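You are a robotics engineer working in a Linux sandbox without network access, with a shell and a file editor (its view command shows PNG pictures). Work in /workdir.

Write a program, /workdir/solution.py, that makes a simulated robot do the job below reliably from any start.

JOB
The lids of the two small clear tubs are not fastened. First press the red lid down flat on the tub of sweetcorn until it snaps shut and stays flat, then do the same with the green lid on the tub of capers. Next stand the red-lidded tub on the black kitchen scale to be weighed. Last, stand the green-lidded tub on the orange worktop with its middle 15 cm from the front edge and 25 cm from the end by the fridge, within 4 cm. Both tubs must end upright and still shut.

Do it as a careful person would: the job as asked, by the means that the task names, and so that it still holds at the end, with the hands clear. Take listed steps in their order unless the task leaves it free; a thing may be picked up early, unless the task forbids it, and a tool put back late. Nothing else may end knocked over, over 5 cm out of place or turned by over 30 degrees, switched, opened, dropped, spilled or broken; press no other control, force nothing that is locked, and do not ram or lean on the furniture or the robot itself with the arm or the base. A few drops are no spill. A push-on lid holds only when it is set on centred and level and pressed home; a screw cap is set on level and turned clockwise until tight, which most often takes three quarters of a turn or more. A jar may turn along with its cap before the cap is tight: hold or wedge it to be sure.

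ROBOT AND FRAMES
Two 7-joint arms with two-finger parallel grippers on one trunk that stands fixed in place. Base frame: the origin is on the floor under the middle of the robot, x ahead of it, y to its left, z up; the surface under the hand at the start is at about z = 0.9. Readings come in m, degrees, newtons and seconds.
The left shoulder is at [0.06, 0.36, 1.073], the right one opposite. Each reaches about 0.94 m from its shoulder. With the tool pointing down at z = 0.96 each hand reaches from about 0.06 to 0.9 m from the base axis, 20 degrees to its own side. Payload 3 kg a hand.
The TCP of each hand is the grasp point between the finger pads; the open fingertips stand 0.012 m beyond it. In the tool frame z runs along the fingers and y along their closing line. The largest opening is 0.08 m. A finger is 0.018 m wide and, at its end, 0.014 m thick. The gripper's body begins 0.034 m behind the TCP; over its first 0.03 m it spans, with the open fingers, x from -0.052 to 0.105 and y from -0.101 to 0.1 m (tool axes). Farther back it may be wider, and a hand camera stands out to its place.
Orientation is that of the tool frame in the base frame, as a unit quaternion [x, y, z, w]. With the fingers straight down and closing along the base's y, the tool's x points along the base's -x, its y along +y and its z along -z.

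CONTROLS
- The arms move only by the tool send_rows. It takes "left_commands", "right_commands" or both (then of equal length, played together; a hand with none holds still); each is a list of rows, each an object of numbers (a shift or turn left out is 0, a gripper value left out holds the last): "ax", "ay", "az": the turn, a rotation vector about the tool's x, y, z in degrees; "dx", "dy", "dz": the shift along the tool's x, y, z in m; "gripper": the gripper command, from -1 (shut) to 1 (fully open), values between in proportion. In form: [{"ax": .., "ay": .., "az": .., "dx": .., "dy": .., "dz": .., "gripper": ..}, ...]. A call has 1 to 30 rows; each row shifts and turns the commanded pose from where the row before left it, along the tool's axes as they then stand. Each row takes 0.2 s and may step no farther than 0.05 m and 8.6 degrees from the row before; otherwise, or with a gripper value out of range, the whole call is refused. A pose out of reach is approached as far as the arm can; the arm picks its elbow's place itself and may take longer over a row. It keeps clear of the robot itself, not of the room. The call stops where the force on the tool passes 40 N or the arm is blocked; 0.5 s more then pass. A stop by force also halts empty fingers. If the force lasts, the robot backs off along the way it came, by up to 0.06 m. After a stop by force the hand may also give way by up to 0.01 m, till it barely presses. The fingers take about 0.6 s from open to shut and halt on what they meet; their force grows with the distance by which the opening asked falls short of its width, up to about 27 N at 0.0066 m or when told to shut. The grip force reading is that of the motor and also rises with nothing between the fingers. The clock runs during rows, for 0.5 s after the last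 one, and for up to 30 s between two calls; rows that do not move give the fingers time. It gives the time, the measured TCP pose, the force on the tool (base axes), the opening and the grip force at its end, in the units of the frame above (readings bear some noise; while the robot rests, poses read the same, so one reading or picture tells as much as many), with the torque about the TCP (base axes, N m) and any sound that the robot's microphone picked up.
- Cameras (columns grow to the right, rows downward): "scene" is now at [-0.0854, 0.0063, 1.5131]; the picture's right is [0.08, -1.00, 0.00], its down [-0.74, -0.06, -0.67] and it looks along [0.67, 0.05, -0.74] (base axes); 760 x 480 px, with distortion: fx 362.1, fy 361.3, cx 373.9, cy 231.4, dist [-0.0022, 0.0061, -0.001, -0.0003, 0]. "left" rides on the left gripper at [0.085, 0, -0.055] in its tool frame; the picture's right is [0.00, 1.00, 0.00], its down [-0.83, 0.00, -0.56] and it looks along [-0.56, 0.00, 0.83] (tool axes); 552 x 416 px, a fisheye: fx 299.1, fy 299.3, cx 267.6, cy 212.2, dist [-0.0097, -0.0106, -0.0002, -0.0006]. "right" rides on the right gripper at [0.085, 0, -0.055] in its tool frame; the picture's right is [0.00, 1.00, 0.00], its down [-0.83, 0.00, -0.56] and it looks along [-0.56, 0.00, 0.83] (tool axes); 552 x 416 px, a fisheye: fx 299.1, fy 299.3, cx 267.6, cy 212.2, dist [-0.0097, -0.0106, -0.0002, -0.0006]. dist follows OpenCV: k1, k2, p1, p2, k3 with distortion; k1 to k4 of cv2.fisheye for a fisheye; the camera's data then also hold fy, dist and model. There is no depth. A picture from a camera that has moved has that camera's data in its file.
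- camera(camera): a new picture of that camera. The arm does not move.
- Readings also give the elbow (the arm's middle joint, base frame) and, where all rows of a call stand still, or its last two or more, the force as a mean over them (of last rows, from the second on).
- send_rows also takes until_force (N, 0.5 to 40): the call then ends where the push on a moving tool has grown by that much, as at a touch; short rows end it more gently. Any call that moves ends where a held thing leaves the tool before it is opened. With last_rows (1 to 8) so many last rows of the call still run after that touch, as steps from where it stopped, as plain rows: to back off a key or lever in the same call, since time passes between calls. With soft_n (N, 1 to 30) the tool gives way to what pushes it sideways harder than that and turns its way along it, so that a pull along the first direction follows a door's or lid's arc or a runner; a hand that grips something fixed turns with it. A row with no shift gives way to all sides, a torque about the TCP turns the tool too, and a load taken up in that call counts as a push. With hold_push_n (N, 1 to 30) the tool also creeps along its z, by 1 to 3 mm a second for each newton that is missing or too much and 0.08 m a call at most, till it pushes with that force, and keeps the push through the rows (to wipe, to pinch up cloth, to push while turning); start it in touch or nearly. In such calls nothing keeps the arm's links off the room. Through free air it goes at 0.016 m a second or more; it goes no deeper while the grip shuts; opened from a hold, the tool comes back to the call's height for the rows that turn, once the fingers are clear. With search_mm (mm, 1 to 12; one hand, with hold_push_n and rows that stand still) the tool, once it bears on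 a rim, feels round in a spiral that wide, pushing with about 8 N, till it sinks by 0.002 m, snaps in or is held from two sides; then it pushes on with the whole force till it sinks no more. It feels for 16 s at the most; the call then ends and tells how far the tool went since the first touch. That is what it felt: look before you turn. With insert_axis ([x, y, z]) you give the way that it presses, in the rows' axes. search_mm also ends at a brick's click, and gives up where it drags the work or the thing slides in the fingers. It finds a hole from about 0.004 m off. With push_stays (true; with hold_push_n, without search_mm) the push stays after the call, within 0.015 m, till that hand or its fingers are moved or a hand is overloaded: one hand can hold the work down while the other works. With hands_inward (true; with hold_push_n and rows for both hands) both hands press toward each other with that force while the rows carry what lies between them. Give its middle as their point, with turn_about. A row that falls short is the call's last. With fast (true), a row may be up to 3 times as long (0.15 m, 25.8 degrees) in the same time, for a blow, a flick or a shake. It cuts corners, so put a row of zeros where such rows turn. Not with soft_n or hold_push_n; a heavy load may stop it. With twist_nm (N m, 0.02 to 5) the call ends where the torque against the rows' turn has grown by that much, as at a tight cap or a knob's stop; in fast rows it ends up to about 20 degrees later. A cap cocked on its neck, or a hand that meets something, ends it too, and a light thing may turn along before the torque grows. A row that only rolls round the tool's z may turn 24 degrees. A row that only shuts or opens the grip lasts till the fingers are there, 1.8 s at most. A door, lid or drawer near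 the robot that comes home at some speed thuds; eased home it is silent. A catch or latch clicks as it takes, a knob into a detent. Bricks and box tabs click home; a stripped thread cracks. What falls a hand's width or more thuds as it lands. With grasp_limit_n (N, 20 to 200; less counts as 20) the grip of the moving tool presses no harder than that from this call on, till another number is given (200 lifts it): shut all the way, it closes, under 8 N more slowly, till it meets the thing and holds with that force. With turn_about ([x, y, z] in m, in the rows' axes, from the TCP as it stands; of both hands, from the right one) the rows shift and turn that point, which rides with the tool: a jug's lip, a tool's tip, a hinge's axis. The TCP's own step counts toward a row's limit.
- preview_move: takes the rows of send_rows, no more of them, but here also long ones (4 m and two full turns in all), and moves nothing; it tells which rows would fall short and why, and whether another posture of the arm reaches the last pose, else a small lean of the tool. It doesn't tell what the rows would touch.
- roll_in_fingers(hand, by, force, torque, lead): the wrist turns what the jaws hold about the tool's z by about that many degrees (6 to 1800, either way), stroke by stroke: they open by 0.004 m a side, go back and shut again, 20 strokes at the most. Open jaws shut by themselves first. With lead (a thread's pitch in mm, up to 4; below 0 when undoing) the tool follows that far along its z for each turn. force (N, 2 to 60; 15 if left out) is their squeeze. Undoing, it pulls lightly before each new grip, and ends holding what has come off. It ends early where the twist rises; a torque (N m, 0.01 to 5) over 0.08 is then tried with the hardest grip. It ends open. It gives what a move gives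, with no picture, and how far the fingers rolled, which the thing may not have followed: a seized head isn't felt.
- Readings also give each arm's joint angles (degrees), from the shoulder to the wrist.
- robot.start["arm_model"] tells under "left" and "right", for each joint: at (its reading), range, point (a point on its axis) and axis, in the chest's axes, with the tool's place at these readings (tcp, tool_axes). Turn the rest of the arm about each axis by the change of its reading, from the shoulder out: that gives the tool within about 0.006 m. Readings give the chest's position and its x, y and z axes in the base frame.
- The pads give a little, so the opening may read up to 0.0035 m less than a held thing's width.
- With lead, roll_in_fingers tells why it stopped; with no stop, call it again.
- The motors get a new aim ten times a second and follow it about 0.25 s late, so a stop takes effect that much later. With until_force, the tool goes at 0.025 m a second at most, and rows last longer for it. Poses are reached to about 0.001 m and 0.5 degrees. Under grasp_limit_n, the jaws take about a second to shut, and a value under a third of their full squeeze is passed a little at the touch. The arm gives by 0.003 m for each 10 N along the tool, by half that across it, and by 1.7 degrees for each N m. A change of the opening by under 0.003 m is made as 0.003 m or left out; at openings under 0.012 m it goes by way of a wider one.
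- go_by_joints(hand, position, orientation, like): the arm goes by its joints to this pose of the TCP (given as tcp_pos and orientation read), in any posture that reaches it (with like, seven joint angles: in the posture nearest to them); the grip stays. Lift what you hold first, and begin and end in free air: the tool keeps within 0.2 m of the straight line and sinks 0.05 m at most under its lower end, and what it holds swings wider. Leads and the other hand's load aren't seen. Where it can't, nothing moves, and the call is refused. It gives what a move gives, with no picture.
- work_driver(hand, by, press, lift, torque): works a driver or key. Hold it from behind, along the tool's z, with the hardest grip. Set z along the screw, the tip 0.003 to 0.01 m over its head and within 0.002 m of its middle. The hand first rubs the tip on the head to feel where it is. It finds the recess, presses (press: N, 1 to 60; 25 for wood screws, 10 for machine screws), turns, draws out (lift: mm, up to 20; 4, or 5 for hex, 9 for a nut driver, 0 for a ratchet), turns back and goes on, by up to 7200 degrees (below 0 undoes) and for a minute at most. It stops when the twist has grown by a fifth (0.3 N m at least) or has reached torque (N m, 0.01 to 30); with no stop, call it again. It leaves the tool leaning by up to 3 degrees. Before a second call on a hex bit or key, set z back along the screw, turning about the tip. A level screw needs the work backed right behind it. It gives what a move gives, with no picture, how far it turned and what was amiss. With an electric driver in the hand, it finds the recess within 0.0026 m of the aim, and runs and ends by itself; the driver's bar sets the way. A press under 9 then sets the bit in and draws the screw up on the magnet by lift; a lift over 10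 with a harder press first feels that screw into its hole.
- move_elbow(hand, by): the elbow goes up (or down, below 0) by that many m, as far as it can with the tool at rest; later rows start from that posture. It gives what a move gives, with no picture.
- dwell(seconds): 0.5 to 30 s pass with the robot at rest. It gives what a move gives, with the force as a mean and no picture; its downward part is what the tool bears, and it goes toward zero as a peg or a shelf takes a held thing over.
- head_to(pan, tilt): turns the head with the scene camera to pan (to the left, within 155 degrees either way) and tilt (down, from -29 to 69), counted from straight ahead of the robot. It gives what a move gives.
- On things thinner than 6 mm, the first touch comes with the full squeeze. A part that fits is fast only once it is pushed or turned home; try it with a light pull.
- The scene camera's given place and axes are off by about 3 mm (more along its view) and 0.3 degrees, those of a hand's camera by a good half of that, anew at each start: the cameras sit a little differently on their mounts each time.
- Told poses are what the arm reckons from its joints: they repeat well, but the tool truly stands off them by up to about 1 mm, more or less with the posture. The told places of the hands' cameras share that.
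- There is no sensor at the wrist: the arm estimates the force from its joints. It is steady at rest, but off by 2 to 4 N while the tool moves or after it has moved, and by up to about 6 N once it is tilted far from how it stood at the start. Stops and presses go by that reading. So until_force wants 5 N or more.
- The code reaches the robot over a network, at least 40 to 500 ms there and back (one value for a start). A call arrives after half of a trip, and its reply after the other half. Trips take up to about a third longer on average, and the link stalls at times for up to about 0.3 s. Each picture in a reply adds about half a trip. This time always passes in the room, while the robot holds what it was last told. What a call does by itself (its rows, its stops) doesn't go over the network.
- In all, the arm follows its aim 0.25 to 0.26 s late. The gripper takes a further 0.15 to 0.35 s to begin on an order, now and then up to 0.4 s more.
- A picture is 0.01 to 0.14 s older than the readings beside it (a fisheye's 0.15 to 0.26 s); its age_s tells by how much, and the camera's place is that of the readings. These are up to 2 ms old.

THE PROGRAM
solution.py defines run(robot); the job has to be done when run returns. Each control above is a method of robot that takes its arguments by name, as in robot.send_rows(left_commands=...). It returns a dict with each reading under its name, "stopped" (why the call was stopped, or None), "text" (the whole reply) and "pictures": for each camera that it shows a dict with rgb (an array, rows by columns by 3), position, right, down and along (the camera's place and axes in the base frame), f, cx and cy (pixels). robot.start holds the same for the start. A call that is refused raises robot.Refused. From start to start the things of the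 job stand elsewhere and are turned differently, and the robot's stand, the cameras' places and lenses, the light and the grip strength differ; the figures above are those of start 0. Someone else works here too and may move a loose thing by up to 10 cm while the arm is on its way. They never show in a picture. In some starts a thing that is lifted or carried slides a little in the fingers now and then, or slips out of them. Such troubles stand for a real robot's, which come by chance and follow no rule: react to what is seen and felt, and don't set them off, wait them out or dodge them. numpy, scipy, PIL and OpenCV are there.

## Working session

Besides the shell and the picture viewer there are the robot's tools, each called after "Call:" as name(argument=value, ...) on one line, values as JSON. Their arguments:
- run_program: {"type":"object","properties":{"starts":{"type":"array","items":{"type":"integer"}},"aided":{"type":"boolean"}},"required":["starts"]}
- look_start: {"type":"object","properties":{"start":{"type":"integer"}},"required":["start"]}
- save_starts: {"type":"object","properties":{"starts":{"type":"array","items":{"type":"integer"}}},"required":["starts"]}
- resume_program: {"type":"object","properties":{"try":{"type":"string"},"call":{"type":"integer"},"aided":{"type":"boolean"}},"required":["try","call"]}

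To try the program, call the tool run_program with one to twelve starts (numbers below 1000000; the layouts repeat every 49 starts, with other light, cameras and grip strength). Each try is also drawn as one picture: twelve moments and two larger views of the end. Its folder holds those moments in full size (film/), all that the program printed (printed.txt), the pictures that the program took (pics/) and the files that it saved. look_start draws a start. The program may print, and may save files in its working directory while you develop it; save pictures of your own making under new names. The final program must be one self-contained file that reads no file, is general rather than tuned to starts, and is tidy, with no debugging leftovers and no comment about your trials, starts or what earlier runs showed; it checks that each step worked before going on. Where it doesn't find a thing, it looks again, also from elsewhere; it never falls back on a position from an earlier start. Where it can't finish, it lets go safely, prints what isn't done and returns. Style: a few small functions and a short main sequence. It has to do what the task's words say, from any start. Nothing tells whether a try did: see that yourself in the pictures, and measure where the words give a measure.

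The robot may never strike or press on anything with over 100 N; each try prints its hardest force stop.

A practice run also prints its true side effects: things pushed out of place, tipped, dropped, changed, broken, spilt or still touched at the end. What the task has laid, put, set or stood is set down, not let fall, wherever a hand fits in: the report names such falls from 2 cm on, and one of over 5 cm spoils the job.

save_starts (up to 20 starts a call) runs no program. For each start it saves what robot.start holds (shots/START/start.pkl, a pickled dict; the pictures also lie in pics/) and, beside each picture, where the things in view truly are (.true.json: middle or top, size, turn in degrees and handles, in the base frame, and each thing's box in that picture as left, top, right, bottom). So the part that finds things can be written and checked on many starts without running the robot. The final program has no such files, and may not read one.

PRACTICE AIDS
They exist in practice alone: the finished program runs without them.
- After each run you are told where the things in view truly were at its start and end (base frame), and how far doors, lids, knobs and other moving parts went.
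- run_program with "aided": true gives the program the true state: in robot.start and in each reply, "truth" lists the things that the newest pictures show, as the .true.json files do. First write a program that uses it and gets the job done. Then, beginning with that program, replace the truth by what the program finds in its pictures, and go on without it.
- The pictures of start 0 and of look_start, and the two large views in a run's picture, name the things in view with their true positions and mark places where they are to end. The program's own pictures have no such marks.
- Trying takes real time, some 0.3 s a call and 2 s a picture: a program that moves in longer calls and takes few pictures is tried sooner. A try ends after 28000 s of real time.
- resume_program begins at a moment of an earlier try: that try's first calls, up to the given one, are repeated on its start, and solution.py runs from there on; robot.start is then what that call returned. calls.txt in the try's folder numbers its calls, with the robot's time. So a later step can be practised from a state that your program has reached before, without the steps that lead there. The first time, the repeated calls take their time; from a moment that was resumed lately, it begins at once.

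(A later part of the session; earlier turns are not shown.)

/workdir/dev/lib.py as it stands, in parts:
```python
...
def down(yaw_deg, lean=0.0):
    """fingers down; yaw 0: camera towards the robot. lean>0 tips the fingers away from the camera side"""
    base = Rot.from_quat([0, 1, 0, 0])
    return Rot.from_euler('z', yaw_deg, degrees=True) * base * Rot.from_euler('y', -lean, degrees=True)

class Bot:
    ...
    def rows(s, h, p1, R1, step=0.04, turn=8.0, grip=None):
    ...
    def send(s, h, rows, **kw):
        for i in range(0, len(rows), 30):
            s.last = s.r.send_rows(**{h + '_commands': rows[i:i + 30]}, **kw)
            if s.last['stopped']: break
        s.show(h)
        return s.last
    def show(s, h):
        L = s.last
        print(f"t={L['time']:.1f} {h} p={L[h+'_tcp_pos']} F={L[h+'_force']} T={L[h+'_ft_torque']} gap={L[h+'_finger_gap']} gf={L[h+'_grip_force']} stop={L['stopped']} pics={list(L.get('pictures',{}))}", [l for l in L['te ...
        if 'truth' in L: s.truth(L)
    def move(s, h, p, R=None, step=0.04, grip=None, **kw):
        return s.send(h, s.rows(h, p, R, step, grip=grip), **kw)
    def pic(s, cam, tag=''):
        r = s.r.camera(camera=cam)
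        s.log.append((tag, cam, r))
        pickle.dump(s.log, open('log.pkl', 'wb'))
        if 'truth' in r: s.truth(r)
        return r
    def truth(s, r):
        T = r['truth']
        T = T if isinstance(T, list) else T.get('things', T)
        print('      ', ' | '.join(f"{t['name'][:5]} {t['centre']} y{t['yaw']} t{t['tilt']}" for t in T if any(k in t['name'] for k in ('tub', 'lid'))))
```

Call:
run_program(starts=[0], aided=true)

```text
start 0: the program ran to its end; ended at 79 s after 56 calls; force stops 0; side effects: none; picture: runs/004_start0/film.png
truly, at the start (base frame, m): sweetcorn tub middle [0.505, 0.09, 0.922], turned 1.0 degrees; capers tub middle [0.53, -0.12, 0.922], turned -90.0 degrees; kitchen scale pan top [0.768, 0.04, 0.918], turned -90.0 degrees; left end of the worktop top [0.76, 0.22, 0.9], turned -90.0 degrees; lid middle [0.527, -0.127, 0.952], turned -89.0 degrees; gherkin piece middle [0.672, -0.294, 0.927], turned 126.0 degrees; gherkin piece middle [0.684, -0.287, 0.931], turned 54.0 degrees; gherkin piece middle [0.679, -0.309, 0.929], turned -108.0 degrees; slice of bread middle [0.709, 0.259, 0.913]; gherkin piece middle [0.697, -0.288, 0.93], turned 23.0 degrees; gherkin piece middle [0.689, -0.3, 0.928], turned -69.0 degrees; gherkin piece middle [0.668, -0.321, 0.922], turned -56.0 degrees; lid middle [0.512, 0.087, 0.952], turned 2.0 degrees; gherkin piece middle [0.674, -0.309, 0.919], turned -96.0 degrees; side plate middle [0.71, 0.26, 0.91], turned -90.0 degrees; gherkin piece middle [0.677, -0.329, 0.929], turned -19.0 degrees
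truly, at the end (base frame, m): sweetcorn tub middle [0.494, 0.095, 0.922], turned 1.0 degrees; capers tub middle [0.532, -0.11, 0.922], turned -90.0 degrees; kitchen scale pan top [0.768, 0.04, 0.918], turned -90.0 degrees; left end of the worktop top [0.76, 0.22, 0.9], turned -90.0 degrees; lid middle [0.532, -0.11, 0.943], turned -89.0 degrees; gherkin piece middle [0.672, -0.294, 0.927], turned 126.0 degrees; gherkin piece middle [0.679, -0.309, 0.929], turned -108.0 degrees; gherkin piece middle [0.684, -0.287, 0.931], turned 54.0 degrees; lid middle [0.501, 0.091, 0.952], turned 4.0 degrees; gherkin piece middle [0.674, -0.309, 0.919], turned -96.0 degrees; gherkin piece middle [0.689, -0.3, 0.928], turned -69.0 degrees; gherkin piece middle [0.697, -0.288, 0.93], turned 23.0 degrees; gherkin bowl middle [0.685, -0.307, 0.92], turned -90.0 degrees; gherkin piece middle [0.695, -0.319, 0.926], turned -119.0 degrees; gherkin piece middle [0.704, -0.319, 0.932], turned -114.0 degrees; gherkin piece middle [0.703, -0.298, 0.927], turned 21.0 degrees
truly, parts that move: kitchen scale tare button slides from 0 (shut) to 2 (open) mm: -0 at the start, -0 to -0 on the way, -0 at the end
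0.11, 0.945] y-89.0 t0 | lid [0.501, 0.091, 0.952] y4.0 t13
t=65.3 right p=[0.5308, -0.1196, 0.9619] F=[-0.9, 1.7, 1.6] T=[-0.12, -0.22, -0.15] gap=0.0 gf=20.8 stop=stopped in row 7 (right hand): the force on the tool changed by as much as was asked; the commanded pose now lies on the row's line, as far along as the tool got pics=[] []
       sweet [0.494, 0.095, 0.922] y1.0 t0 | caper [0.532, -0.11, 0.922] y-90.0 t0 | lid [0.532, -0.11, 0.945] y-89.0 t0 | lid [0.501, 0.091, 0.952] y4.0 t13
t=67.8 right p=[0.531, -0.1193, 0.9616] F=[-1.5, 0.9, 11.1] T=[-0.09, -0.22, -0.17] gap=0.0 gf=21.5 stop=None pics=[] []
       sweet [0.494, 0.095, 0.922] y1.0 t0 | caper [0.532, -0.11, 0.922] y-90.0 t0 | lid [0.532, -0.11, 0.944] y-89.0 t0 | lid [0.501, 0.091, 0.952] y4.0 t13
t=70.2 right p=[0.5309, -0.1193, 0.9607] F=[-6.0, 1.5, 17.9] T=[-0.09, -0.11, -0.14] gap=0.0 gf=21.1 stop=None pics=[] ['heard: snap']
       sweet [0.494, 0.095, 0.922] y1.0 t0 | caper [0.532, -0.11, 0.922] y-90.0 t0 | lid [0.532, -0.11, 0.943] y-89.0 t0 | lid [0.501, 0.091, 0.952] y4.0 t13
t=72.6 right p=[0.5311, -0.1192, 0.9606] F=[-9.2, -0.8, 28.4] T=[-0.12, -0.05, -0.12] gap=0.0 gf=20.7 stop=None pics=[] []
       sweet [0.494, 0.095, 0.922] y1.0 t0 | caper [0.532, -0.11, 0.922] y-90.0 t0 | lid [0.532, -0.11, 0.943] y-89.0 t0 | lid [0.501, 0.091, 0.952] y4.0 t13
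t=73.9 right p=[0.5298, -0.1206, 1.0176] F=[-1.1, 1.0, -0.3] T=[-0.21, -0.11, -0.02] gap=0.08 gf=0.0 stop=None pics=[] []
       sweet [0.494, 0.095, 0.922] y1.0 t0 | caper [0.532, -0.11, 0.922] y-90.0 t0 | lid [0.532, -0.11, 0.943] y-89.0 t0 | lid [0.501, 0.091, 0.952] y4.0 t13
       sweet [0.494, 0.095, 0.922] y1.0 t0 | caper [0.532, -0.11, 0.922] y-90.0 t0 | lid [0.532, -0.11, 0.943] y-89.0 t0 | lid [0.501, 0.091, 0.952] y4.0 t13
t=76.2 right p=[0.4399, -0.1199, 0.9997] F=[0.2, 2.3, -0.5] T=[-0.1, -0.05, -0.1] gap=0.08 gf=0.1 stop=None pics=[] []
       sweet [0.494, 0.095, 0.922] y1.0 t0 | caper [0.532, -0.11, 0.922] y-90.0 t0 | lid [0.532, -0.11, 0.943] y-89.0 t0 | lid [0.501, 0.091, 0.952] y4.0 t13
       sweet [0.494, 0.095, 0.922] y1.0 t0 | caper [0.532, -0.11, 0.922] y-90.0 t0 | lid [0.532, -0.11, 0.943] y-89.0 t0 | lid [0.501, 0.091, 0.952] y4.0 t13
t=78.9 right p=[0.5001, -0.2997, 1.1507] F=[0.8, 2.8, -0.6] T=[-0.21, 0.16, -0.09] gap=0.08 gf=0.1 stop=None pics=[] []
       sweet [0.494, 0.095, 0.922] y1.0 t0 | caper [0.532, -0.11, 0.922] y-90.0 t0 | lid [0.532, -0.11, 0.943] y-89.0 t0 | lid [0.501, 0.091, 0.952] y4.0 t13
```

```bash
cd /workdir; d=$(ls -d runs/* | tail -1); echo $d; cut -c1-260 $d/printed.txt
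```

```text
runs/004_start0
t=1.9 left p=[0.5041, 0.0904, 1.0498] F=[1.1, 2.0, -1.7] T=[-0.38, 0.14, -0.05] gap=0.0 gf=20.3 stop=None pics=[] []
       sweet [0.505, 0.09, 0.922] y1.0 t0 | caper [0.53, -0.12, 0.922] y-90.0 t0 | lid [0.512, 0.087, 0.952] y2.0 t12 | lid [0.527, -0.127, 0.952] y-89.0 t12
       sweet [0.505, 0.09, 0.922] y1.0 t0 | caper [0.53, -0.12, 0.922] y-90.0 t0 | lid [0.512, 0.087, 0.952] y2.0 t12 | lid [0.527, -0.127, 0.952] y-89.0 t12
t=3.5 left p=[0.5354, 0.0768, 0.9857] F=[-1.0, 0.4, 0.7] T=[-0.12, -0.05, 0.21] gap=0.0 gf=19.8 stop=None pics=[] []
       sweet [0.505, 0.09, 0.922] y1.0 t0 | caper [0.53, -0.12, 0.922] y-90.0 t0 | lid [0.512, 0.087, 0.952] y2.0 t12 | lid [0.527, -0.127, 0.952] y-89.0 t12
t=5.8 left p=[0.5363, 0.0774, 0.9659] F=[0.9, 2.1, 3.0] T=[-0.33, 0.17, -0.09] gap=0.0 gf=19.7 stop=stopped in row 7 (left hand): the force on the tool changed by as much as was asked; the commanded pose now lies on the row's line, as far along as the tool got
       sweet [0.505, 0.09, 0.922] y1.0 t0 | caper [0.53, -0.12, 0.922] y-90.0 t0 | lid [0.512, 0.087, 0.952] y2.0 t13 | lid [0.527, -0.127, 0.952] y-89.0 t12
t=7.7 left p=[0.5319, 0.0794, 0.9655] F=[0.6, 0.9, 4.3] T=[-0.08, -0.02, 0.11] gap=0.0 gf=20.2 stop=None pics=[] []
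       sweet [0.502, 0.092, 0.922] y1.0 t0 | caper [0.53, -0.12, 0.922] y-90.0 t0 | lid [0.508, 0.089, 0.952] y2.0 t12 | lid [0.527, -0.127, 0.952] y-89.0 t12
t=9.1 left p=[0.5299, 0.0797, 0.9655] F=[0.3, -0.7, 2.8] T=[0.21, -0.13, -0.04] gap=0.0 gf=20.4 stop=None pics=[] []
       sweet [0.5, 0.092, 0.922] y1.0 t0 | caper [0.53, -0.12, 0.922] y-90.0 t0 | lid [0.506, 0.089, 0.952] y3.0 t12 | lid [0.527, -0.127, 0.952] y-89.0 t12
t=10.9 left p=[0.5259, 0.0813, 0.9652] F=[3.6, -1.5, 4.5] T=[0.0, 0.01, -0.02] gap=0.0 gf=20.2 stop=None pics=[] []
       sweet [0.497, 0.093, 0.922] y1.0 t0 | caper [0.53, -0.12, 0.922] y-90.0 t0 | lid [0.502, 0.09, 0.952] y3.0 t12 | lid [0.527, -0.127, 0.952] y-89.0 t12
t=12.5 left p=[0.5228, 0.0831, 0.9657] F=[-0.6, -0.2, 1.5] T=[-0.07, -0.3, 0.15] gap=0.0 gf=20.0 stop=None pics=[] []
       sweet [0.494, 0.095, 0.922] y1.0 t0 | caper [0.53, -0.12, 0.922] y-90.0 t0 | lid [0.499, 0.092, 0.952] y3.0 t12 | lid [0.527, -0.127, 0.952] y-89.0 t12
       sweet [0.494, 0.095, 0.922] y1.0 t0 | caper [0.53, -0.12, 0.922] y-90.0 t0 | lid [0.499, 0.093, 0.952] y3.0 t12 | lid [0.527, -0.127, 0.952] y-89.0 t12
t=14.0 left p=[0.5223, 0.0846, 0.9978] F=[0.1, 1.9, -2.5] T=[-0.26, -0.08, 0.01] gap=0.0 gf=20.5 stop=None pics=[] []
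       sweet [0.493, 0.095, 0.922] y1.0 t0 | caper [0.53, -0.12, 0.922] y-90.0 t0 | lid [0.498, 0.093, 0.952] y3.0 t12 | lid [0.527, -0.127, 0.952] y-89.0 t12
t=15.0 left p=[0.5052, 0.0893, 0.9996] F=[0.8, 0.3, 0.3] T=[-0.28, 0.04, 0.03] gap=0.0 gf=20.0 stop=None pics=[] []
       sweet [0.493, 0.095, 0.922] y1.0 t0 | caper [0.53, -0.12, 0.922] y-90.0 t0 | lid [0.498, 0.093, 0.952] y3.0 t12 | lid [0.527, -0.127, 0.952] y-89.0 t12
       sweet [0.493, 0.095, 0.922] y1.0 t0 | caper [0.53, -0.12, 0.922] y-90.0 t0 | lid [0.498, 0.093, 0.952] y3.0 t12 | lid [0.527, -0.127, 0.952] y-89.0 t12
t=16.4 left p=[0.5044, 0.0901, 0.9805] F=[-1.0, 0.2, -0.3] T=[-0.29, 0.06, 0.22] gap=0.0 gf=20.9 stop=None pics=[] []
       sweet [0.493, 0.095, 0.922] y1.0 t0 | caper [0.53, -0.12, 0.922] y-90.0 t0 | lid [0.498, 0.093, 0.952] y3.0 t12 | lid [0.527, -0.127, 0.952] y-89.0 t12
t=18.2 left p=[0.5046, 0.0902, 0.9705] F=[-1.6, 2.0, 0.0] T=[-0.44, -0.17, 0.04] gap=0.0 gf=20.6 stop=stopped in row 4 (left hand): the force on the tool changed by as much as was asked; the commanded pose now lies on the row's line, as far along as the tool g
       sweet [0.494, 0.095, 0.922] y1.0 t0 | caper [0.53, -0.12, 0.922] y-90.0 t0 | lid [0.498, 0.093, 0.952] y3.0 t11 | lid [0.527, -0.127, 0.952] y-89.0 t12
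t=20.6 left p=[0.5054, 0.09, 0.9693] F=[-4.7, 2.3, 11.5] T=[-0.15, -0.03, 0.03] gap=0.0 gf=20.0 stop=None pics=[] []
       sweet [0.494, 0.095, 0.922] y1.0 t0 | caper [0.53, -0.12, 0.922] y-90.0 t0 | lid [0.499, 0.092, 0.952] y3.0 t12 | lid [0.527, -0.127, 0.952] y-89.0 t12
t=23.0 left p=[0.506, 0.0897, 0.9687] F=[-3.2, 1.0, 17.1] T=[-0.12, -0.02, 0.04] gap=0.0 gf=20.1 stop=None pics=[] []
       sweet [0.494, 0.095, 0.922] y1.0 t0 | caper [0.53, -0.12, 0.922] y-90.0 t0 | lid [0.5, 0.092, 0.952] y3.0 t12 | lid [0.527, -0.127, 0.952] y-89.0 t12
t=25.4 left p=[0.5068, 0.089, 0.9684] F=[-3.8, 2.4, 27.4] T=[-0.08, 0.09, 0.07] gap=0.0 gf=20.9 stop=None pics=[] []
       sweet [0.494, 0.095, 0.922] y1.0 t0 | caper [0.53, -0.12, 0.922] y-90.0 t0 | lid [0.501, 0.091, 0.952] y4.0 t13 | lid [0.527, -0.127, 0.952] y-89.0 t12
t=26.7 left p=[0.5041, 0.0916, 1.0159] F=[0.0, 1.1, -2.0] T=[-0.19, 0.26, -0.21] gap=0.08 gf=0.2 stop=None pics=[] []
       sweet [0.494, 0.095, 0.922] y1.0 t0 | caper [0.53, -0.12, 0.922] y-90.0 t0 | lid [0.501, 0.091, 0.952] y4.0 t13 | lid [0.527, -0.127, 0.952] y-89.0 t12
       sweet [0.494, 0.095, 0.922] y1.0 t0 | caper [0.53, -0.12, 0.922] y-90.0 t0 | lid [0.501, 0.091, 0.952] y4.0 t13 | lid [0.527, -0.127, 0.952] y-89.0 t12
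t=29.2 left p=[0.4144, 0.0897, 0.9998] F=[-2.3, -0.3, -1.4] T=[-0.22, -0.12, -0.09] gap=0.08 gf=0.1 stop=None pics=[] []
       sweet [0.494, 0.095, 0.922] y1.0 t0 | caper [0.53, -0.12, 0.922] y-90.0 t0 | lid [0.501, 0.091, 0.952] y4.0 t13 | lid [0.527, -0.127, 0.952] y-89.0 t12
       sweet [0.494, 0.095, 0.922] y1.0 t0 | caper [0.53, -0.12, 0.922] y-90.0 t0 | lid [0.501, 0.091, 0.952] y4.0 t13 | lid [0.527, -0.127, 0.952] y-89.0 t12
t=32.0 left p=[0.4998, 0.3002, 1.1499] F=[0.4, 1.3, -2.0] T=[-0.34, -0.05, 0.0] gap=0.08 gf=0.1 stop=None pics=[] []
       sweet [0.494, 0.095, 0.922] y1.0 t0 | caper [0.53, -0.12, 0.922] y-90.0 t0 | lid [0.527, -0.127, 0.952] y-89.0 t12 | lid [0.501, 0.091, 0.952] y4.0 t13
t=34.1 right p=[0.5292, -0.12, 1.0497] F=[-0.5, 1.7, -0.4] T=[-0.11, -0.06, -0.02] gap=0.0 gf=21.3 stop=None pics=[] []
       sweet [0.494, 0.095, 0.922] y1.0 t0 | caper [0.53, -0.12, 0.922] y-90.0 t0 | lid [0.527, -0.127, 0.952] y-89.0 t12 | lid [0.501, 0.091, 0.952] y4.0 t13
       sweet [0.494, 0.095, 0.922] y1.0 t0 | caper [0.53, -0.12, 0.922] y-90.0 t0 | lid [0.527, -0.127, 0.952] y-89.0 t12 | lid [0.501, 0.091, 0.952] y4.0 t13
t=36.2 right p=[0.5282, -0.2058, 0.9897] F=[-0.5, 1.4, -0.9] T=[-0.03, -0.08, -0.03] gap=0.0 gf=20.6 stop=None pics=[] []
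       sweet [0.494, 0.095, 0.922] y1.0 t0 | caper [0.53, -0.12, 0.922] y-90.0 t0 | lid [0.527, -0.127, 0.952] y-89.0 t12
t=37.8 right p=[0.527, -0.2044, 0.9508] F=[-1.6, 2.3, -0.4] T=[-0.25, -0.16, -0.1] gap=0.0 gf=21.3 stop=None pics=[] []
       sweet [0.494, 0.095, 0.922] y1.0 t0 | caper [0.53, -0.12, 0.922] y-90.0 t0 | lid [0.527, -0.127, 0.952] y-89.0 t12
t=39.0 right p=[0.5268, -0.2008, 0.9495] F=[-1.6, 2.0, -0.4] T=[-0.23, -0.2, -0.15] gap=0.0 gf=21.5 stop=None pics=[] []
       sweet [0.494, 0.095, 0.922] y1.0 t0 | caper [0.53, -0.12, 0.922] y-90.0 t0 | lid [0.527, -0.127, 0.952] y-89.0 t12
t=40.3 right p=[0.5267, -0.1974, 0.9496] F=[-0.9, 1.5, 0.4] T=[-0.2, -0.14, -0.13] gap=0.0 gf=20.5 stop=None pics=[] []
       sweet [0.494, 0.095, 0.922] y1.0 t0 | caper [0.53, -0.12, 0.922] y-90.0 t0 | lid [0.527, -0.126, 0.952] y-89.0 t12
t=41.7 right p=[0.5268, -0.1924, 0.9503] F=[-0.3, 1.8, -0.8] T=[-0.17, -0.02, -0.12] gap=0.0 gf=21.2 stop=None pics=[] []
       sweet [0.494, 0.095, 0.922] y1.0 t0 | caper [0.53, -0.119, 0.922] y-90.0 t0 | lid [0.527, -0.121, 0.95] y-89.0 t10
t=42.9 right p=[0.5272, -0.1889, 0.9499] F=[-0.2, 2.4, -0.8] T=[-0.21, -0.1, -0.13] gap=0.0 gf=21.6 stop=None pics=[] []
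       sweet [0.494, 0.095, 0.922] y1.0 t0 | caper [0.53, -0.118, 0.922] y-90.0 t0 | lid [0.53, -0.118, 0.945] y-91.0 t0
t=44.1 right p=[0.5278, -0.1855, 0.9501] F=[0.2, 1.4, -0.3] T=[-0.16, -0.07, -0.16] gap=0.0 gf=21.4 stop=None pics=[] []
       sweet [0.494, 0.095, 0.922] y1.0 t0 | caper [0.529, -0.115, 0.922] y-90.0 t0 | lid [0.529, -0.114, 0.945] y-90.0 t0
t=45.7 right p=[0.5263, -0.1807, 0.9501] F=[-0.2, 1.5, -0.8] T=[-0.06, -0.1, -0.16] gap=0.0 gf=20.9 stop=None pics=[] []
       sweet [0.494, 0.095, 0.922] y1.0 t0 | caper [0.529, -0.11, 0.922] y-91.0 t0 | lid [0.529, -0.11, 0.945] y-90.0 t0
       sweet [0.494, 0.095, 0.922] y1.0 t0 | caper [0.529, -0.11, 0.922] y-91.0 t0 | lid [0.529, -0.11, 0.945] y-90.0 t0
t=47.3 right p=[0.5276, -0.1902, 0.9997] F=[-1.3, 2.1, -0.4] T=[-0.22, -0.09, -0.08] gap=0.0 gf=20.7 stop=None pics=[] []
       sweet [0.494, 0.095, 0.922] y1.0 t0 | caper [0.529, -0.11, 0.922] y-91.0 t0 | lid [0.529, -0.11, 0.945] y-90.0 t0
t=48.7 right p=[0.459, -0.1207, 1.0005] F=[-0.3, 3.6, 0.1] T=[-0.23, 0.09, -0.13] gap=0.0 gf=20.8 stop=None pics=[] []
       sweet [0.494, 0.095, 0.922] y1.0 t0 | caper [0.529, -0.11, 0.922] y-91.0 t0 | lid [0.529, -0.11, 0.945] y-90.0 t0 | lid [0.501, 0.091, 0.952] y4.0 t13
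t=50.7 right p=[0.4608, -0.1193, 0.9501] F=[-1.1, 1.7, 1.2] T=[-0.25, -0.16, -0.06] gap=0.0 gf=20.6 stop=None pics=[] []
       sweet [0.494, 0.095, 0.922] y1.0 t0 | caper [0.529, -0.11, 0.922] y-91.0 t0 | lid [0.529, -0.11, 0.945] y-90.0 t0 | lid [0.501, 0.091, 0.952] y4.0 t13
t=51.9 right p=[0.4635, -0.1209, 0.9503] F=[-1.7, 2.1, 0.6] T=[-0.22, -0.13, -0.17] gap=0.0 gf=21.5 stop=None pics=[] []
       sweet [0.494, 0.095, 0.922] y1.0 t0 | caper [0.529, -0.11, 0.922] y-91.0 t0 | lid [0.529, -0.11, 0.945] y-90.0 t0 | lid [0.501, 0.091, 0.952] y4.0 t13
t=53.4 right p=[0.4682, -0.1202, 0.9492] F=[-1.5, 1.8, 0.5] T=[-0.16, -0.17, -0.14] gap=0.0 gf=21.4 stop=None pics=[] []
       sweet [0.494, 0.095, 0.922] y1.0 t0 | caper [0.529, -0.11, 0.922] y-91.0 t0 | lid [0.529, -0.11, 0.945] y-90.0 t0 | lid [0.501, 0.091, 0.952] y4.0 t13
t=54.6 right p=[0.4725, -0.1198, 0.9505] F=[-0.4, 2.0, 0.0] T=[-0.24, -0.09, -0.15] gap=0.0 gf=21.4 stop=None pics=[] []
       sweet [0.494, 0.095, 0.922] y1.0 t0 | caper [0.529, -0.11, 0.922] y-91.0 t0 | lid [0.529, -0.11, 0.945] y-90.0 t0 | lid [0.501, 0.091, 0.952] y4.0 t13
t=55.8 right p=[0.4754, -0.1194, 0.9504] F=[-0.7, 1.4, 0.1] T=[-0.15, -0.19, -0.16] gap=0.0 gf=20.8 stop=None pics=[] []
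       sweet [0.494, 0.095, 0.922] y1.0 t0 | caper [0.529, -0.11, 0.922] y-91.0 t0 | lid [0.529, -0.11, 0.945] y-90.0 t0 | lid [0.501, 0.091, 0.952] y4.0 t13
t=57.4 right p=[0.4799, -0.1197, 0.9499] F=[-0.2, 2.3, 0.0] T=[-0.16, -0.04, -0.1] gap=0.0 gf=21.7 stop=None pics=[] []
       sweet [0.494, 0.095, 0.922] y1.0 t0 | caper [0.529, -0.11, 0.922] y-91.0 t0 | lid [0.529, -0.11, 0.945] y-90.0 t0 | lid [0.501, 0.091, 0.952] y4.0 t13
t=58.8 right p=[0.4838, -0.1204, 0.9496] F=[-1.3, 2.9, 0.1] T=[-0.3, -0.03, -0.07] gap=0.0 gf=20.9 stop=None pics=[] []
       sweet [0.494, 0.095, 0.922] y1.0 t0 | caper [0.532, -0.11, 0.922] y-90.0 t0 | lid [0.532, -0.11, 0.945] y-89.0 t0 | lid [0.501, 0.091, 0.952] y4.0 t13
       sweet [0.494, 0.095, 0.922] y1.0 t0 | caper [0.532, -0.11, 0.922] y-90.0 t0 | lid [0.532, -0.11, 0.945] y-89.0 t0 | lid [0.501, 0.091, 0.952] y4.0 t13
t=60.5 right p=[0.4836, -0.1208, 0.9999] F=[-0.5, 1.3, -1.4] T=[-0.11, 0.02, -0.18] gap=0.0 gf=21.7 stop=None pics=[] []
       sweet [0.494, 0.095, 0.922] y1.0 t0 | caper [0.532, -0.11, 0.922] y-90.0 t0 | lid [0.532, -0.11, 0.945] y-89.0 t0 | lid [0.501, 0.091, 0.952] y4.0 t13
t=61.7 right p=[0.5308, -0.1203, 1.0006] F=[-0.2, 1.7, 1.0] T=[-0.16, 0.09, -0.05] gap=0.0 gf=21.0 stop=None pics=[] []
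       sweet [0.494, 0.095, 0.922] y1.0 t0 | caper [0.532, -0.11, 0.922] y-90.0 t0 | lid [0.532, -0.11, 0.945] y-89.0 t0 | lid [0.501, 0.091, 0.952] y4.0 t13
       sweet [0.494, 0.095, 0.922] y1.0 t0 | caper [0.532, -0.11, 0.922] y-90.0 t0 | lid [0.532, -0.11, 0.945] y-89.0 t0 | lid [0.501, 0.091, 0.952] y4.0 t13
t=63.1 right p=[0.5291, -0.1191, 0.9796] F=[0.3, 0.8, 1.5] T=[-0.06, -0.06, -0.01] gap=0.0 gf=21.3 stop=None pics=[] []
       sweet [0.494, 0.095, 0.922] y1.0 t0 | caper [0.532, -0.11, 0.922] y-90.0 t0 | lid [0.532, -0.11, 0.945] y-89.0 t0 | lid [0.501, 0.091, 0.952] y4.0 t13
t=65.3 right p=[0.5308, -0.1196, 0.9619] F=[-0.9, 1.7, 1.6] T=[-0.12, -0.22, -0.15] gap=0.0 gf=20.8 stop=stopped in row 7 (right hand): the force on the tool changed by as much as was asked; the commanded pose now lies on the row's line, as far along as the to
       sweet [0.494, 0.095, 0.922] y1.0 t0 | caper [0.532, -0.11, 0.922] y-90.0 t0 | lid [0.532, -0.11, 0.945] y-89.0 t0 | lid [0.501, 0.091, 0.952] y4.0 t13
t=67.8 right p=[0.531, -0.1193, 0.9616] F=[-1.5, 0.9, 11.1] T=[-0.09, -0.22, -0.17] gap=0.0 gf=21.5 stop=None pics=[] []
       sweet [0.494, 0.095, 0.922] y1.0 t0 | caper [0.532, -0.11, 0.922] y-90.0 t0 | lid [0.532, -0.11, 0.944] y-89.0 t0 | lid [0.501, 0.091, 0.952] y4.0 t13
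t=70.2 right p=[0.5309, -0.1193, 0.9607] F=[-6.0, 1.5, 17.9] T=[-0.09, -0.11, -0.14] gap=0.0 gf=21.1 stop=None pics=[] ['heard: snap']
       sweet [0.494, 0.095, 0.922] y1.0 t0 | caper [0.532, -0.11, 0.922] y-90.0 t0 | lid [0.532, -0.11, 0.943] y-89.0 t0 | lid [0.501, 0.091, 0.952] y4.0 t13
t=72.6 right p=[0.5311, -0.1192, 0.9606] F=[-9.2, -0.8, 28.4] T=[-0.12, -0.05, -0.12] gap=0.0 gf=20.7 stop=None pics=[] []
       sweet [0.494, 0.095, 0.922] y1.0 t0 | caper [0.532, -0.11, 0.922] y-90.0 t0 | lid [0.532, -0.11, 0.943] y-89.0 t0 | lid [0.501, 0.091, 0.952] y4.0 t13
t=73.9 right p=[0.5298, -0.1206, 1.0176] F=[-1.1, 1.0, -0.3] T=[-0.21, -0.11, -0.02] gap=0.08 gf=0.0 stop=None pics=[] []
       sweet [0.494, 0.095, 0.922] y1.0 t0 | caper [0.532, -0.11, 0.922] y-90.0 t0 | lid [0.532, -0.11, 0.943] y-89.0 t0 | lid [0.501, 0.091, 0.952] y4.0 t13
       sweet [0.494, 0.095, 0.922] y1.0 t0 | caper [0.532, -0.11, 0.922] y-90.0 t0 | lid [0.532, -0.11, 0.943] y-89.0 t0 | lid [0.501, 0.091, 0.952] y4.0 t13
t=76.2 right p=[0.4399, -0.1199, 0.9997] F=[0.2, 2.3, -0.5] T=[-0.1, -0.05, -0.1] gap=0.08 gf=0.1 stop=None pics=[] []
       sweet [0.494, 0.095, 0.922] y1.0 t0 | caper [0.532, -0.11, 0.922] y-90.0 t0 | lid [0.532, -0.11, 0.943] y-89.0 t0 | lid [0.501, 0.091, 0.952] y4.0 t13
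       sweet [0.494, 0.095, 0.922] y1.0 t0 | caper [0.532, -0.11, 0.922] y-90.0 t0 | lid [0.532, -0.11, 0.943] y-89.0 t0 | lid [0.501, 0.091, 0.952] y4.0 t13
t=78.9 right p=[0.5001, -0.2997, 1.1507] F=[0.8, 2.8, -0.6] T=[-0.21, 0.16, -0.09] gap=0.08 gf=0.1 stop=None pics=[] []
       sweet [0.494, 0.095, 0.922] y1.0 t0 | caper [0.532, -0.11, 0.922] y-90.0 t0 | lid [0.532, -0.11, 0.943] y-89.0 t0 | lid [0.501, 0.091, 0.952] y4.0 t13
```

```bash
cd /workdir; cat > dev/cam.py <<'E'
import numpy as np, cv2, json, pickle
from scipy.spatial.transform import Rotation as Rot
def project(cam, P):
    P = np.asarray(P, float)
    q = (P - np.asarray(cam['position'])) @ np.array([cam['right'], cam['down'], cam['along']]).T
    x, y, z = q[..., 0], q[..., 1], q[..., 2]
    k = cam['dist']
    if cam['model'] == 'fisheye':
        r = np.hypot(x, y) + 1e-12; t = np.arctan2(r, z); t2 = t * t
        s = t * (1 + t2 * (k[0] + t2 * (k[1] + t2 * (k[2] + t2 * k[3])))) / r
        u, v = x * s, y * s
    else:
        z = np.maximum(z, 1e-6); x = x / z; y = y / z; r2 = x * x + y * y
        s = 1 + r2 * (k[0] + r2 * (k[1] + r2 * k[4]))
        u = x * s + 2 * k[2] * x * y + k[3] * (r2 + 2 * x * x)
        v = y * s + k[2] * (r2 + 2 * y * y) + 2 * k[3] * x * y
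    return np.stack([cam['f'] * u + cam['cx'], cam['fy'] * v + cam['cy']], -1)
def plane(cam, o, a, b, n, m, res):
    """image of the plane o + i*res*a (cols) + j*res*b (rows), centred"""
    j, i = np.mgrid[:m, :n]
    P = np.asarray(o) + ((i - n / 2) * res)[..., None] * np.asarray(a) + ((j - m / 2) * res)[..., None] * np.asarray(b)
    uv = project(cam, P).astype(np.float32)
    return cv2.remap(cam['rgb'], uv[..., 0], uv[..., 1], cv2.INTER_CUBIC)
def grid(im, res, step=0.01):
    im = im.copy(); m, n = im.shape[:2]; s = step / res
    for k in range(-30, 31):
        c = (255, 255, 0) if k else (0, 255, 255)
        for y in range(0, m, 6): 
            x = int(round(n / 2 + k * s))
            if 0 <= x < n: im[y, x] = c
        for x in range(0, n, 6):
            y = int(round(m / 2 + k * s))
            if 0 <= y < m: im[y, x] = c
    return im
def save(f, im): cv2.imwrite(f, im[..., ::-1])
E
python3 - <<'E'
import sys; sys.path.insert(0,'dev')
from cam import *
L=pickle.load(open('runs/004_start0/log.pkl','rb'))
print([(t,c) for t,c,r in L])
t,c,r=L[-1]; cam=r['pictures'][c]
R=Rot.from_quat(r[c+'_orientation']).as_matrix(); p=np.array(r[c+'_tcp_pos'])
a=grid(plane(cam,p+0.009*R[:,0]-0.01*R[:,2],R[:,1],R[:,2],1000,450,0.00016),0.00016)
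t,c,r=L[-2]; cam=r['pictures'][c]
b=grid(plane(cam,[0.532,-0.11,0.950],[0,1,0],[1,0,0],1000,700,0.00016),0.00016)
t,c,r=L[-1]; cam=r['pictures'][c]
d=grid(plane(cam,[0.532-0.038,-0.11,0.93],[0,-1,0],[0,0,-1],1000,450,0.00016),0.00016)
save('dev/z.png',np.vstack([a,b,d]))
E
```

```text
[('top', 'left'), ('dragged', 'left'), ('between', 'left'), ('after', 'left'), ('side', 'left'), ('top', 'right'), ('pushed', 'right'), ('pushed', 'right'), ('between', 'right'), ('after', 'right'), ('side', 'right')]Traceback (most recent call last):
  File "<stdin>", line 6, in <module>
KeyError: 'right_orientation'
```

View /workdir/dev/z.png

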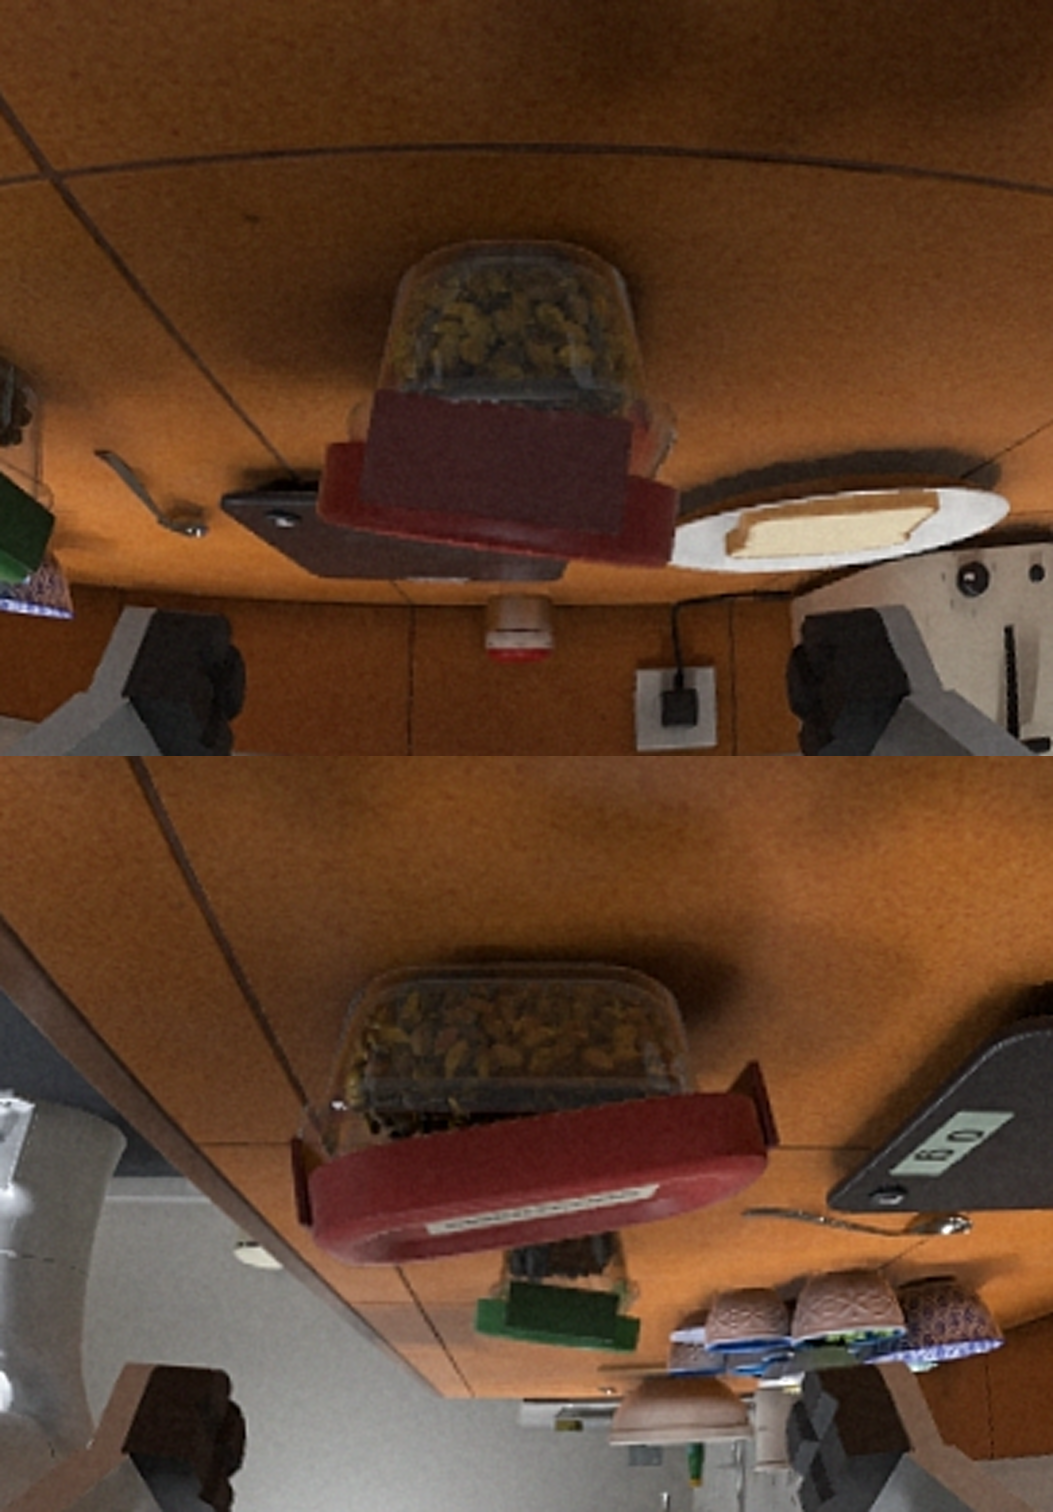

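```bash
cd /workdir; python3 - <<'E'
import sys; sys.path.insert(0,'dev')
from cam import *
L=pickle.load(open('runs/004_start0/log.pkl','rb'))
t,c,r=L[-1]; cam=r['pictures'][c]; print(r.keys(), r['text'])
s,co=0.5618,0.8273
X=-co*cam['down']-s*cam['along']; Y=cam['right']; Z=-s*cam['down']+co*cam['along']
p=cam['position']-0.085*X+0.055*Z; print(p)
a=grid(plane(cam,p+0.009*X-0.01*Z,Y,Z,1000,450,0.00016),0.00016)
t,c,r=L[-2]; cam=r['pictures'][c]
b=grid(plane(cam,[0.532,-0.11,0.950],[0,1,0],[1,0,0],1000,700,0.00016),0.00016)
t,c,r=L[-1]; cam=r['pictures'][c]
d=grid(plane(cam,[0.532-0.038,-0.11,0.93],[0,-1,0],[0,0,-1],1000,450,0.00016),0.00016)
save('dev/z.png',np.vstack([a,b,d]))
E
```

```text
dict_keys(['stopped', 'text', 'taken', 'truth', 'pictures']) taken
[ 0.43919319 -0.11981562  0.99986315]
```

View /workdir/dev/z.png

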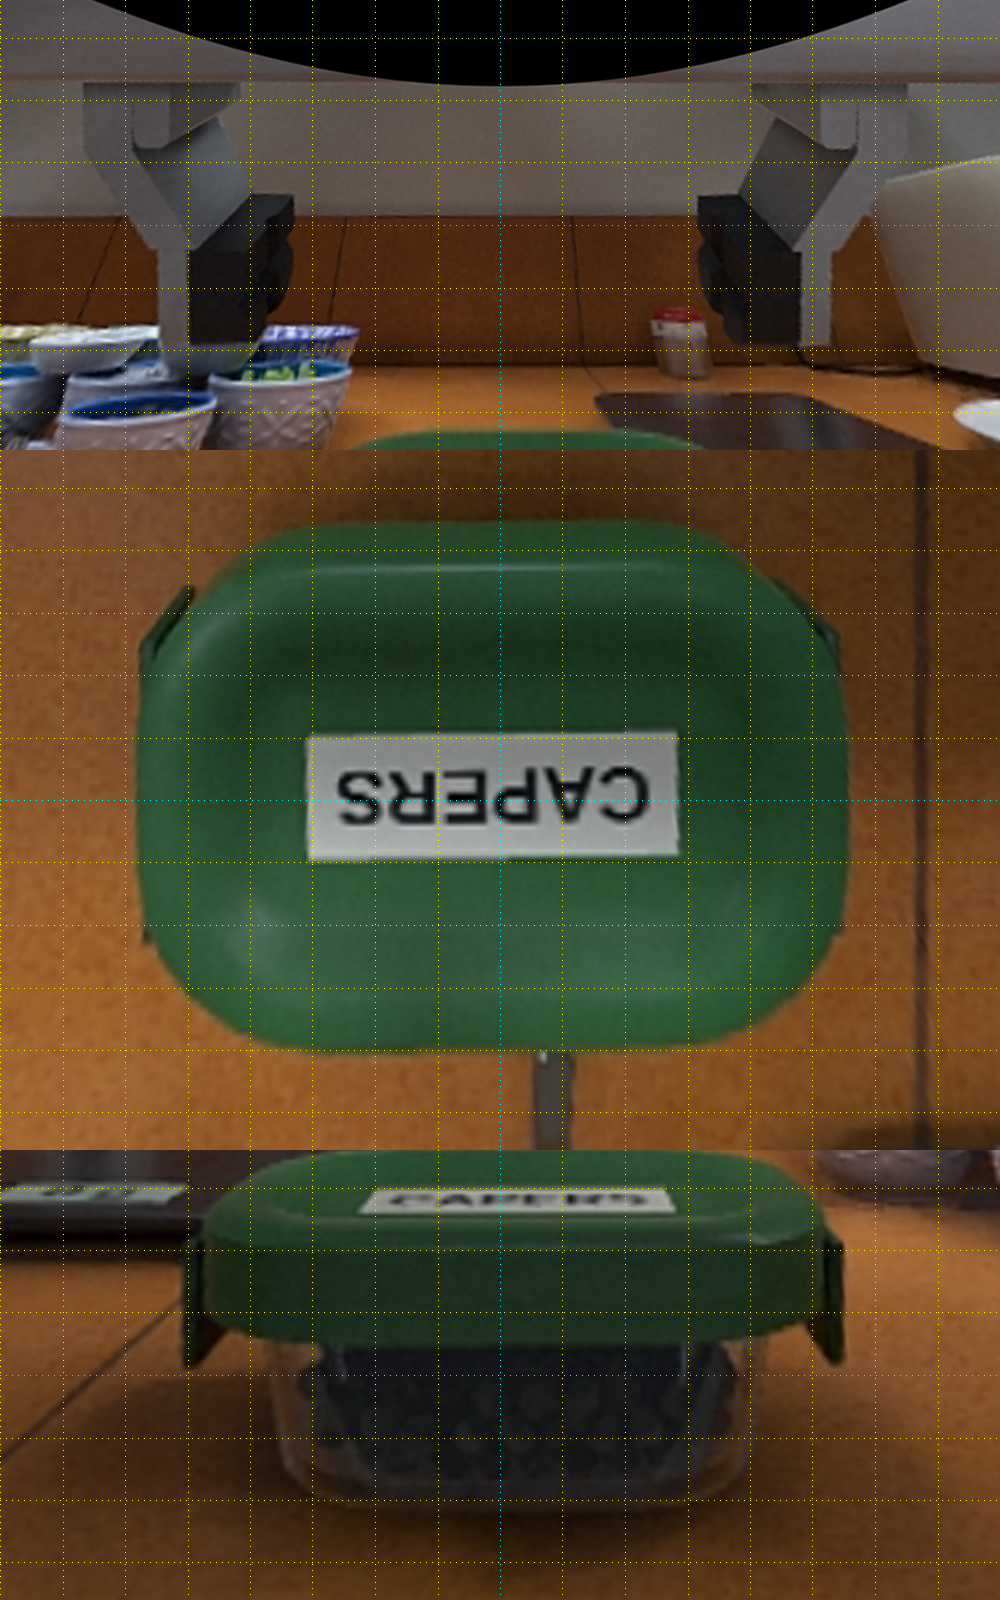

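```bash
cd /workdir; python3 - <<'E'
s=open('dev/lib.py').read()
s=s[:s.index('    def show(s, h):')]+'''    def show(s, h):
        L = s.last
        ex = [l[:60] for l in L['text'].split('\\n') if not l.startswith(('time','left','right','chest','head'))]
        F = np.round(L[h+'_force']).astype(int).tolist()
        note(f"{h[0]} {np.round(np.array(L[h+'_tcp_pos'])*1000,1).tolist()} F={F} gap={L[h+'_finger_gap']*1000:.1f} gf={L[h+'_grip_force']:.0f}", ex or '', s.truth(L))
    def move(s, h, p, R=None, step=0.04, grip=None, **kw):
        return s.send(h, s.rows(h, p, R, step, grip=grip), **kw)
    def pic(s, cam, tag=''):
        r = s.r.camera(camera=cam)
        s.log.append((tag, cam, r))
        pickle.dump(s.log, open('log.pkl', 'wb'))
        return r
    def near(s, name):
        return [t for t in s.last['truth'] if name in t['name']][0]
    def truth(s, r):
        if 'truth' not in r: return ''
        T = [t for t in r['truth'] if any(k in t['name'] for k in ('tub', 'lid'))]
        T = [t for t in T if np.linalg.norm(np.array(t['centre'][:2]) - s.focus) < 0.1]
        return ' | '.join(f"{t['name'][:3]} {[round(x*1000) for x in t['centre']]} y{t['yaw']:.0f} t{t['tilt']}" for t in T)
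    focus = np.zeros(2)
def note(*a):
    print(*a, file=open('notes.txt', 'a'))
'''
open('dev/lib.py','w').write(s)
E
cat > dev/e3.py <<'E'
def run(robot):
    b = Bot(robot); h = 'right'
    b.focus = np.array([0.532, -0.11])
    R = down(90)
    c = np.array([0.532, -0.110, 0])
    P = lambda a, z: c + [0, a, z]
    b.move(h, P(-0.075, 1.0), R, grip=1)
    note([l for l in b.last['text'].split('\n') if 'allow' in l])
    b.pic(h, 'above')
    b.move(h, P(-0.075, 0.923), R, step=0.01, until_force=6)
    b.pic(h, 'low')
    for a in (-0.045, -0.037, -0.03, -0.02, 0):
        note('station', a)
        b.move(h, P(a, 0.923), R, step=0.005)
        b.send(h, [{'gripper': -1}], grasp_limit_n=20)
        b.send(h, [{}] * 3)
        b.pic(h, 'grip')
        b.send(h, [{'gripper': 1}])
        c[:2] = b.near('capers')['centre'][:2]
    note('press body')
    b.move(h, P(0, 0.912), R, step=0.002, until_force=6)
    b.move(h, P(0, 0.923), R)
    note('rise')
    for z in (0.927, 0.930, 0.933, 0.936, 0.94, 0.945):
        b.move(h, P(0, z), R, step=0.002)
    b.pic(h, 'risen')
    b.move(h, P(0, 0.923), R, step=0.004)
    c[:2] = b.near('capers')['centre'][:2]
    b.move(h, P(-0.08, 0.923), R, step=0.01)
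    note('lid level')
    b.move(h, P(-0.08, 0.945), R, step=0.01)
    for a in (-0.06, -0.05, -0.04, -0.03, -0.02):
        b.move(h, P(a, 0.945), R, step=0.003)
    b.pic(h, 'lidlevel')
    b.move(h, P(-0.08, 0.945), R, step=0.01)
    b.move(h, P(-0.08, 1.05), R)
E
cat dev/lib.py dev/e3.py > solution.py
```

```text
(no output)
```

Call:
resume_program(try="runs/004_start0", call=56, aided=true)

```text
start 0: the program ran to its end; ended at 155 s after 49 calls; force stops 0; side effects: none; picture: runs/005_start0/film.png
truly, at the start (base frame, m): sweetcorn tub middle [0.505, 0.09, 0.922], turned 1.0 degrees; capers tub middle [0.53, -0.12, 0.922], turned -90.0 degrees; kitchen scale pan top [0.768, 0.04, 0.918], turned -90.0 degrees; left end of the worktop top [0.76, 0.22, 0.9], turned -90.0 degrees; lid middle [0.527, -0.127, 0.952], turned -89.0 degrees; gherkin piece middle [0.672, -0.294, 0.927], turned 126.0 degrees; gherkin piece middle [0.684, -0.287, 0.931], turned 54.0 degrees; gherkin piece middle [0.679, -0.309, 0.929], turned -108.0 degrees; slice of bread middle [0.709, 0.259, 0.913]; gherkin piece middle [0.697, -0.288, 0.93], turned 23.0 degrees; gherkin piece middle [0.689, -0.3, 0.928], turned -69.0 degrees; gherkin piece middle [0.668, -0.321, 0.922], turned -56.0 degrees; lid middle [0.512, 0.087, 0.952], turned 2.0 degrees; gherkin piece middle [0.674, -0.309, 0.919], turned -96.0 degrees; side plate middle [0.71, 0.26, 0.91], turned -90.0 degrees; gherkin piece middle [0.677, -0.329, 0.929], turned -19.0 degrees
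truly, at the end (base frame, m): sweetcorn tub middle [0.494, 0.095, 0.922], turned 1.0 degrees; capers tub middle [0.536, -0.096, 0.922], turned -101.0 degrees; kitchen scale pan top [0.768, 0.04, 0.918], turned -90.0 degrees; left end of the worktop top [0.76, 0.22, 0.9], turned -90.0 degrees; lid middle [0.536, -0.096, 0.943], turned -100.0 degrees; gherkin piece middle [0.663, -0.299, 0.927], turned 34.0 degrees; gherkin piece middle [0.672, -0.294, 0.927], turned 126.0 degrees; gherkin piece middle [0.684, -0.287, 0.931], turned 54.0 degrees; gherkin piece middle [0.681, -0.283, 0.92], turned 53.0 degrees; gherkin piece middle [0.664, -0.308, 0.92], turned -87.0 degrees; gherkin piece middle [0.679, -0.309, 0.929], turned -108.0 degrees; gherkin piece middle [0.697, -0.288, 0.93], turned 23.0 degrees; gherkin piece middle [0.682, -0.299, 0.92], turned -79.0 degrees; gherkin piece middle [0.691, -0.286, 0.918], turned 106.0 degrees; gherkin piece middle [0.689, -0.3, 0.928], turned -69.0 degrees; gherkin piece middle [0.674, -0.309, 0.919], turned -96.0 degrees
truly, parts that move: kitchen scale tare button slides from 0 (shut) to 2 (open) mm: -0 at the start, -0 to -0 on the way, -0 at the end
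```

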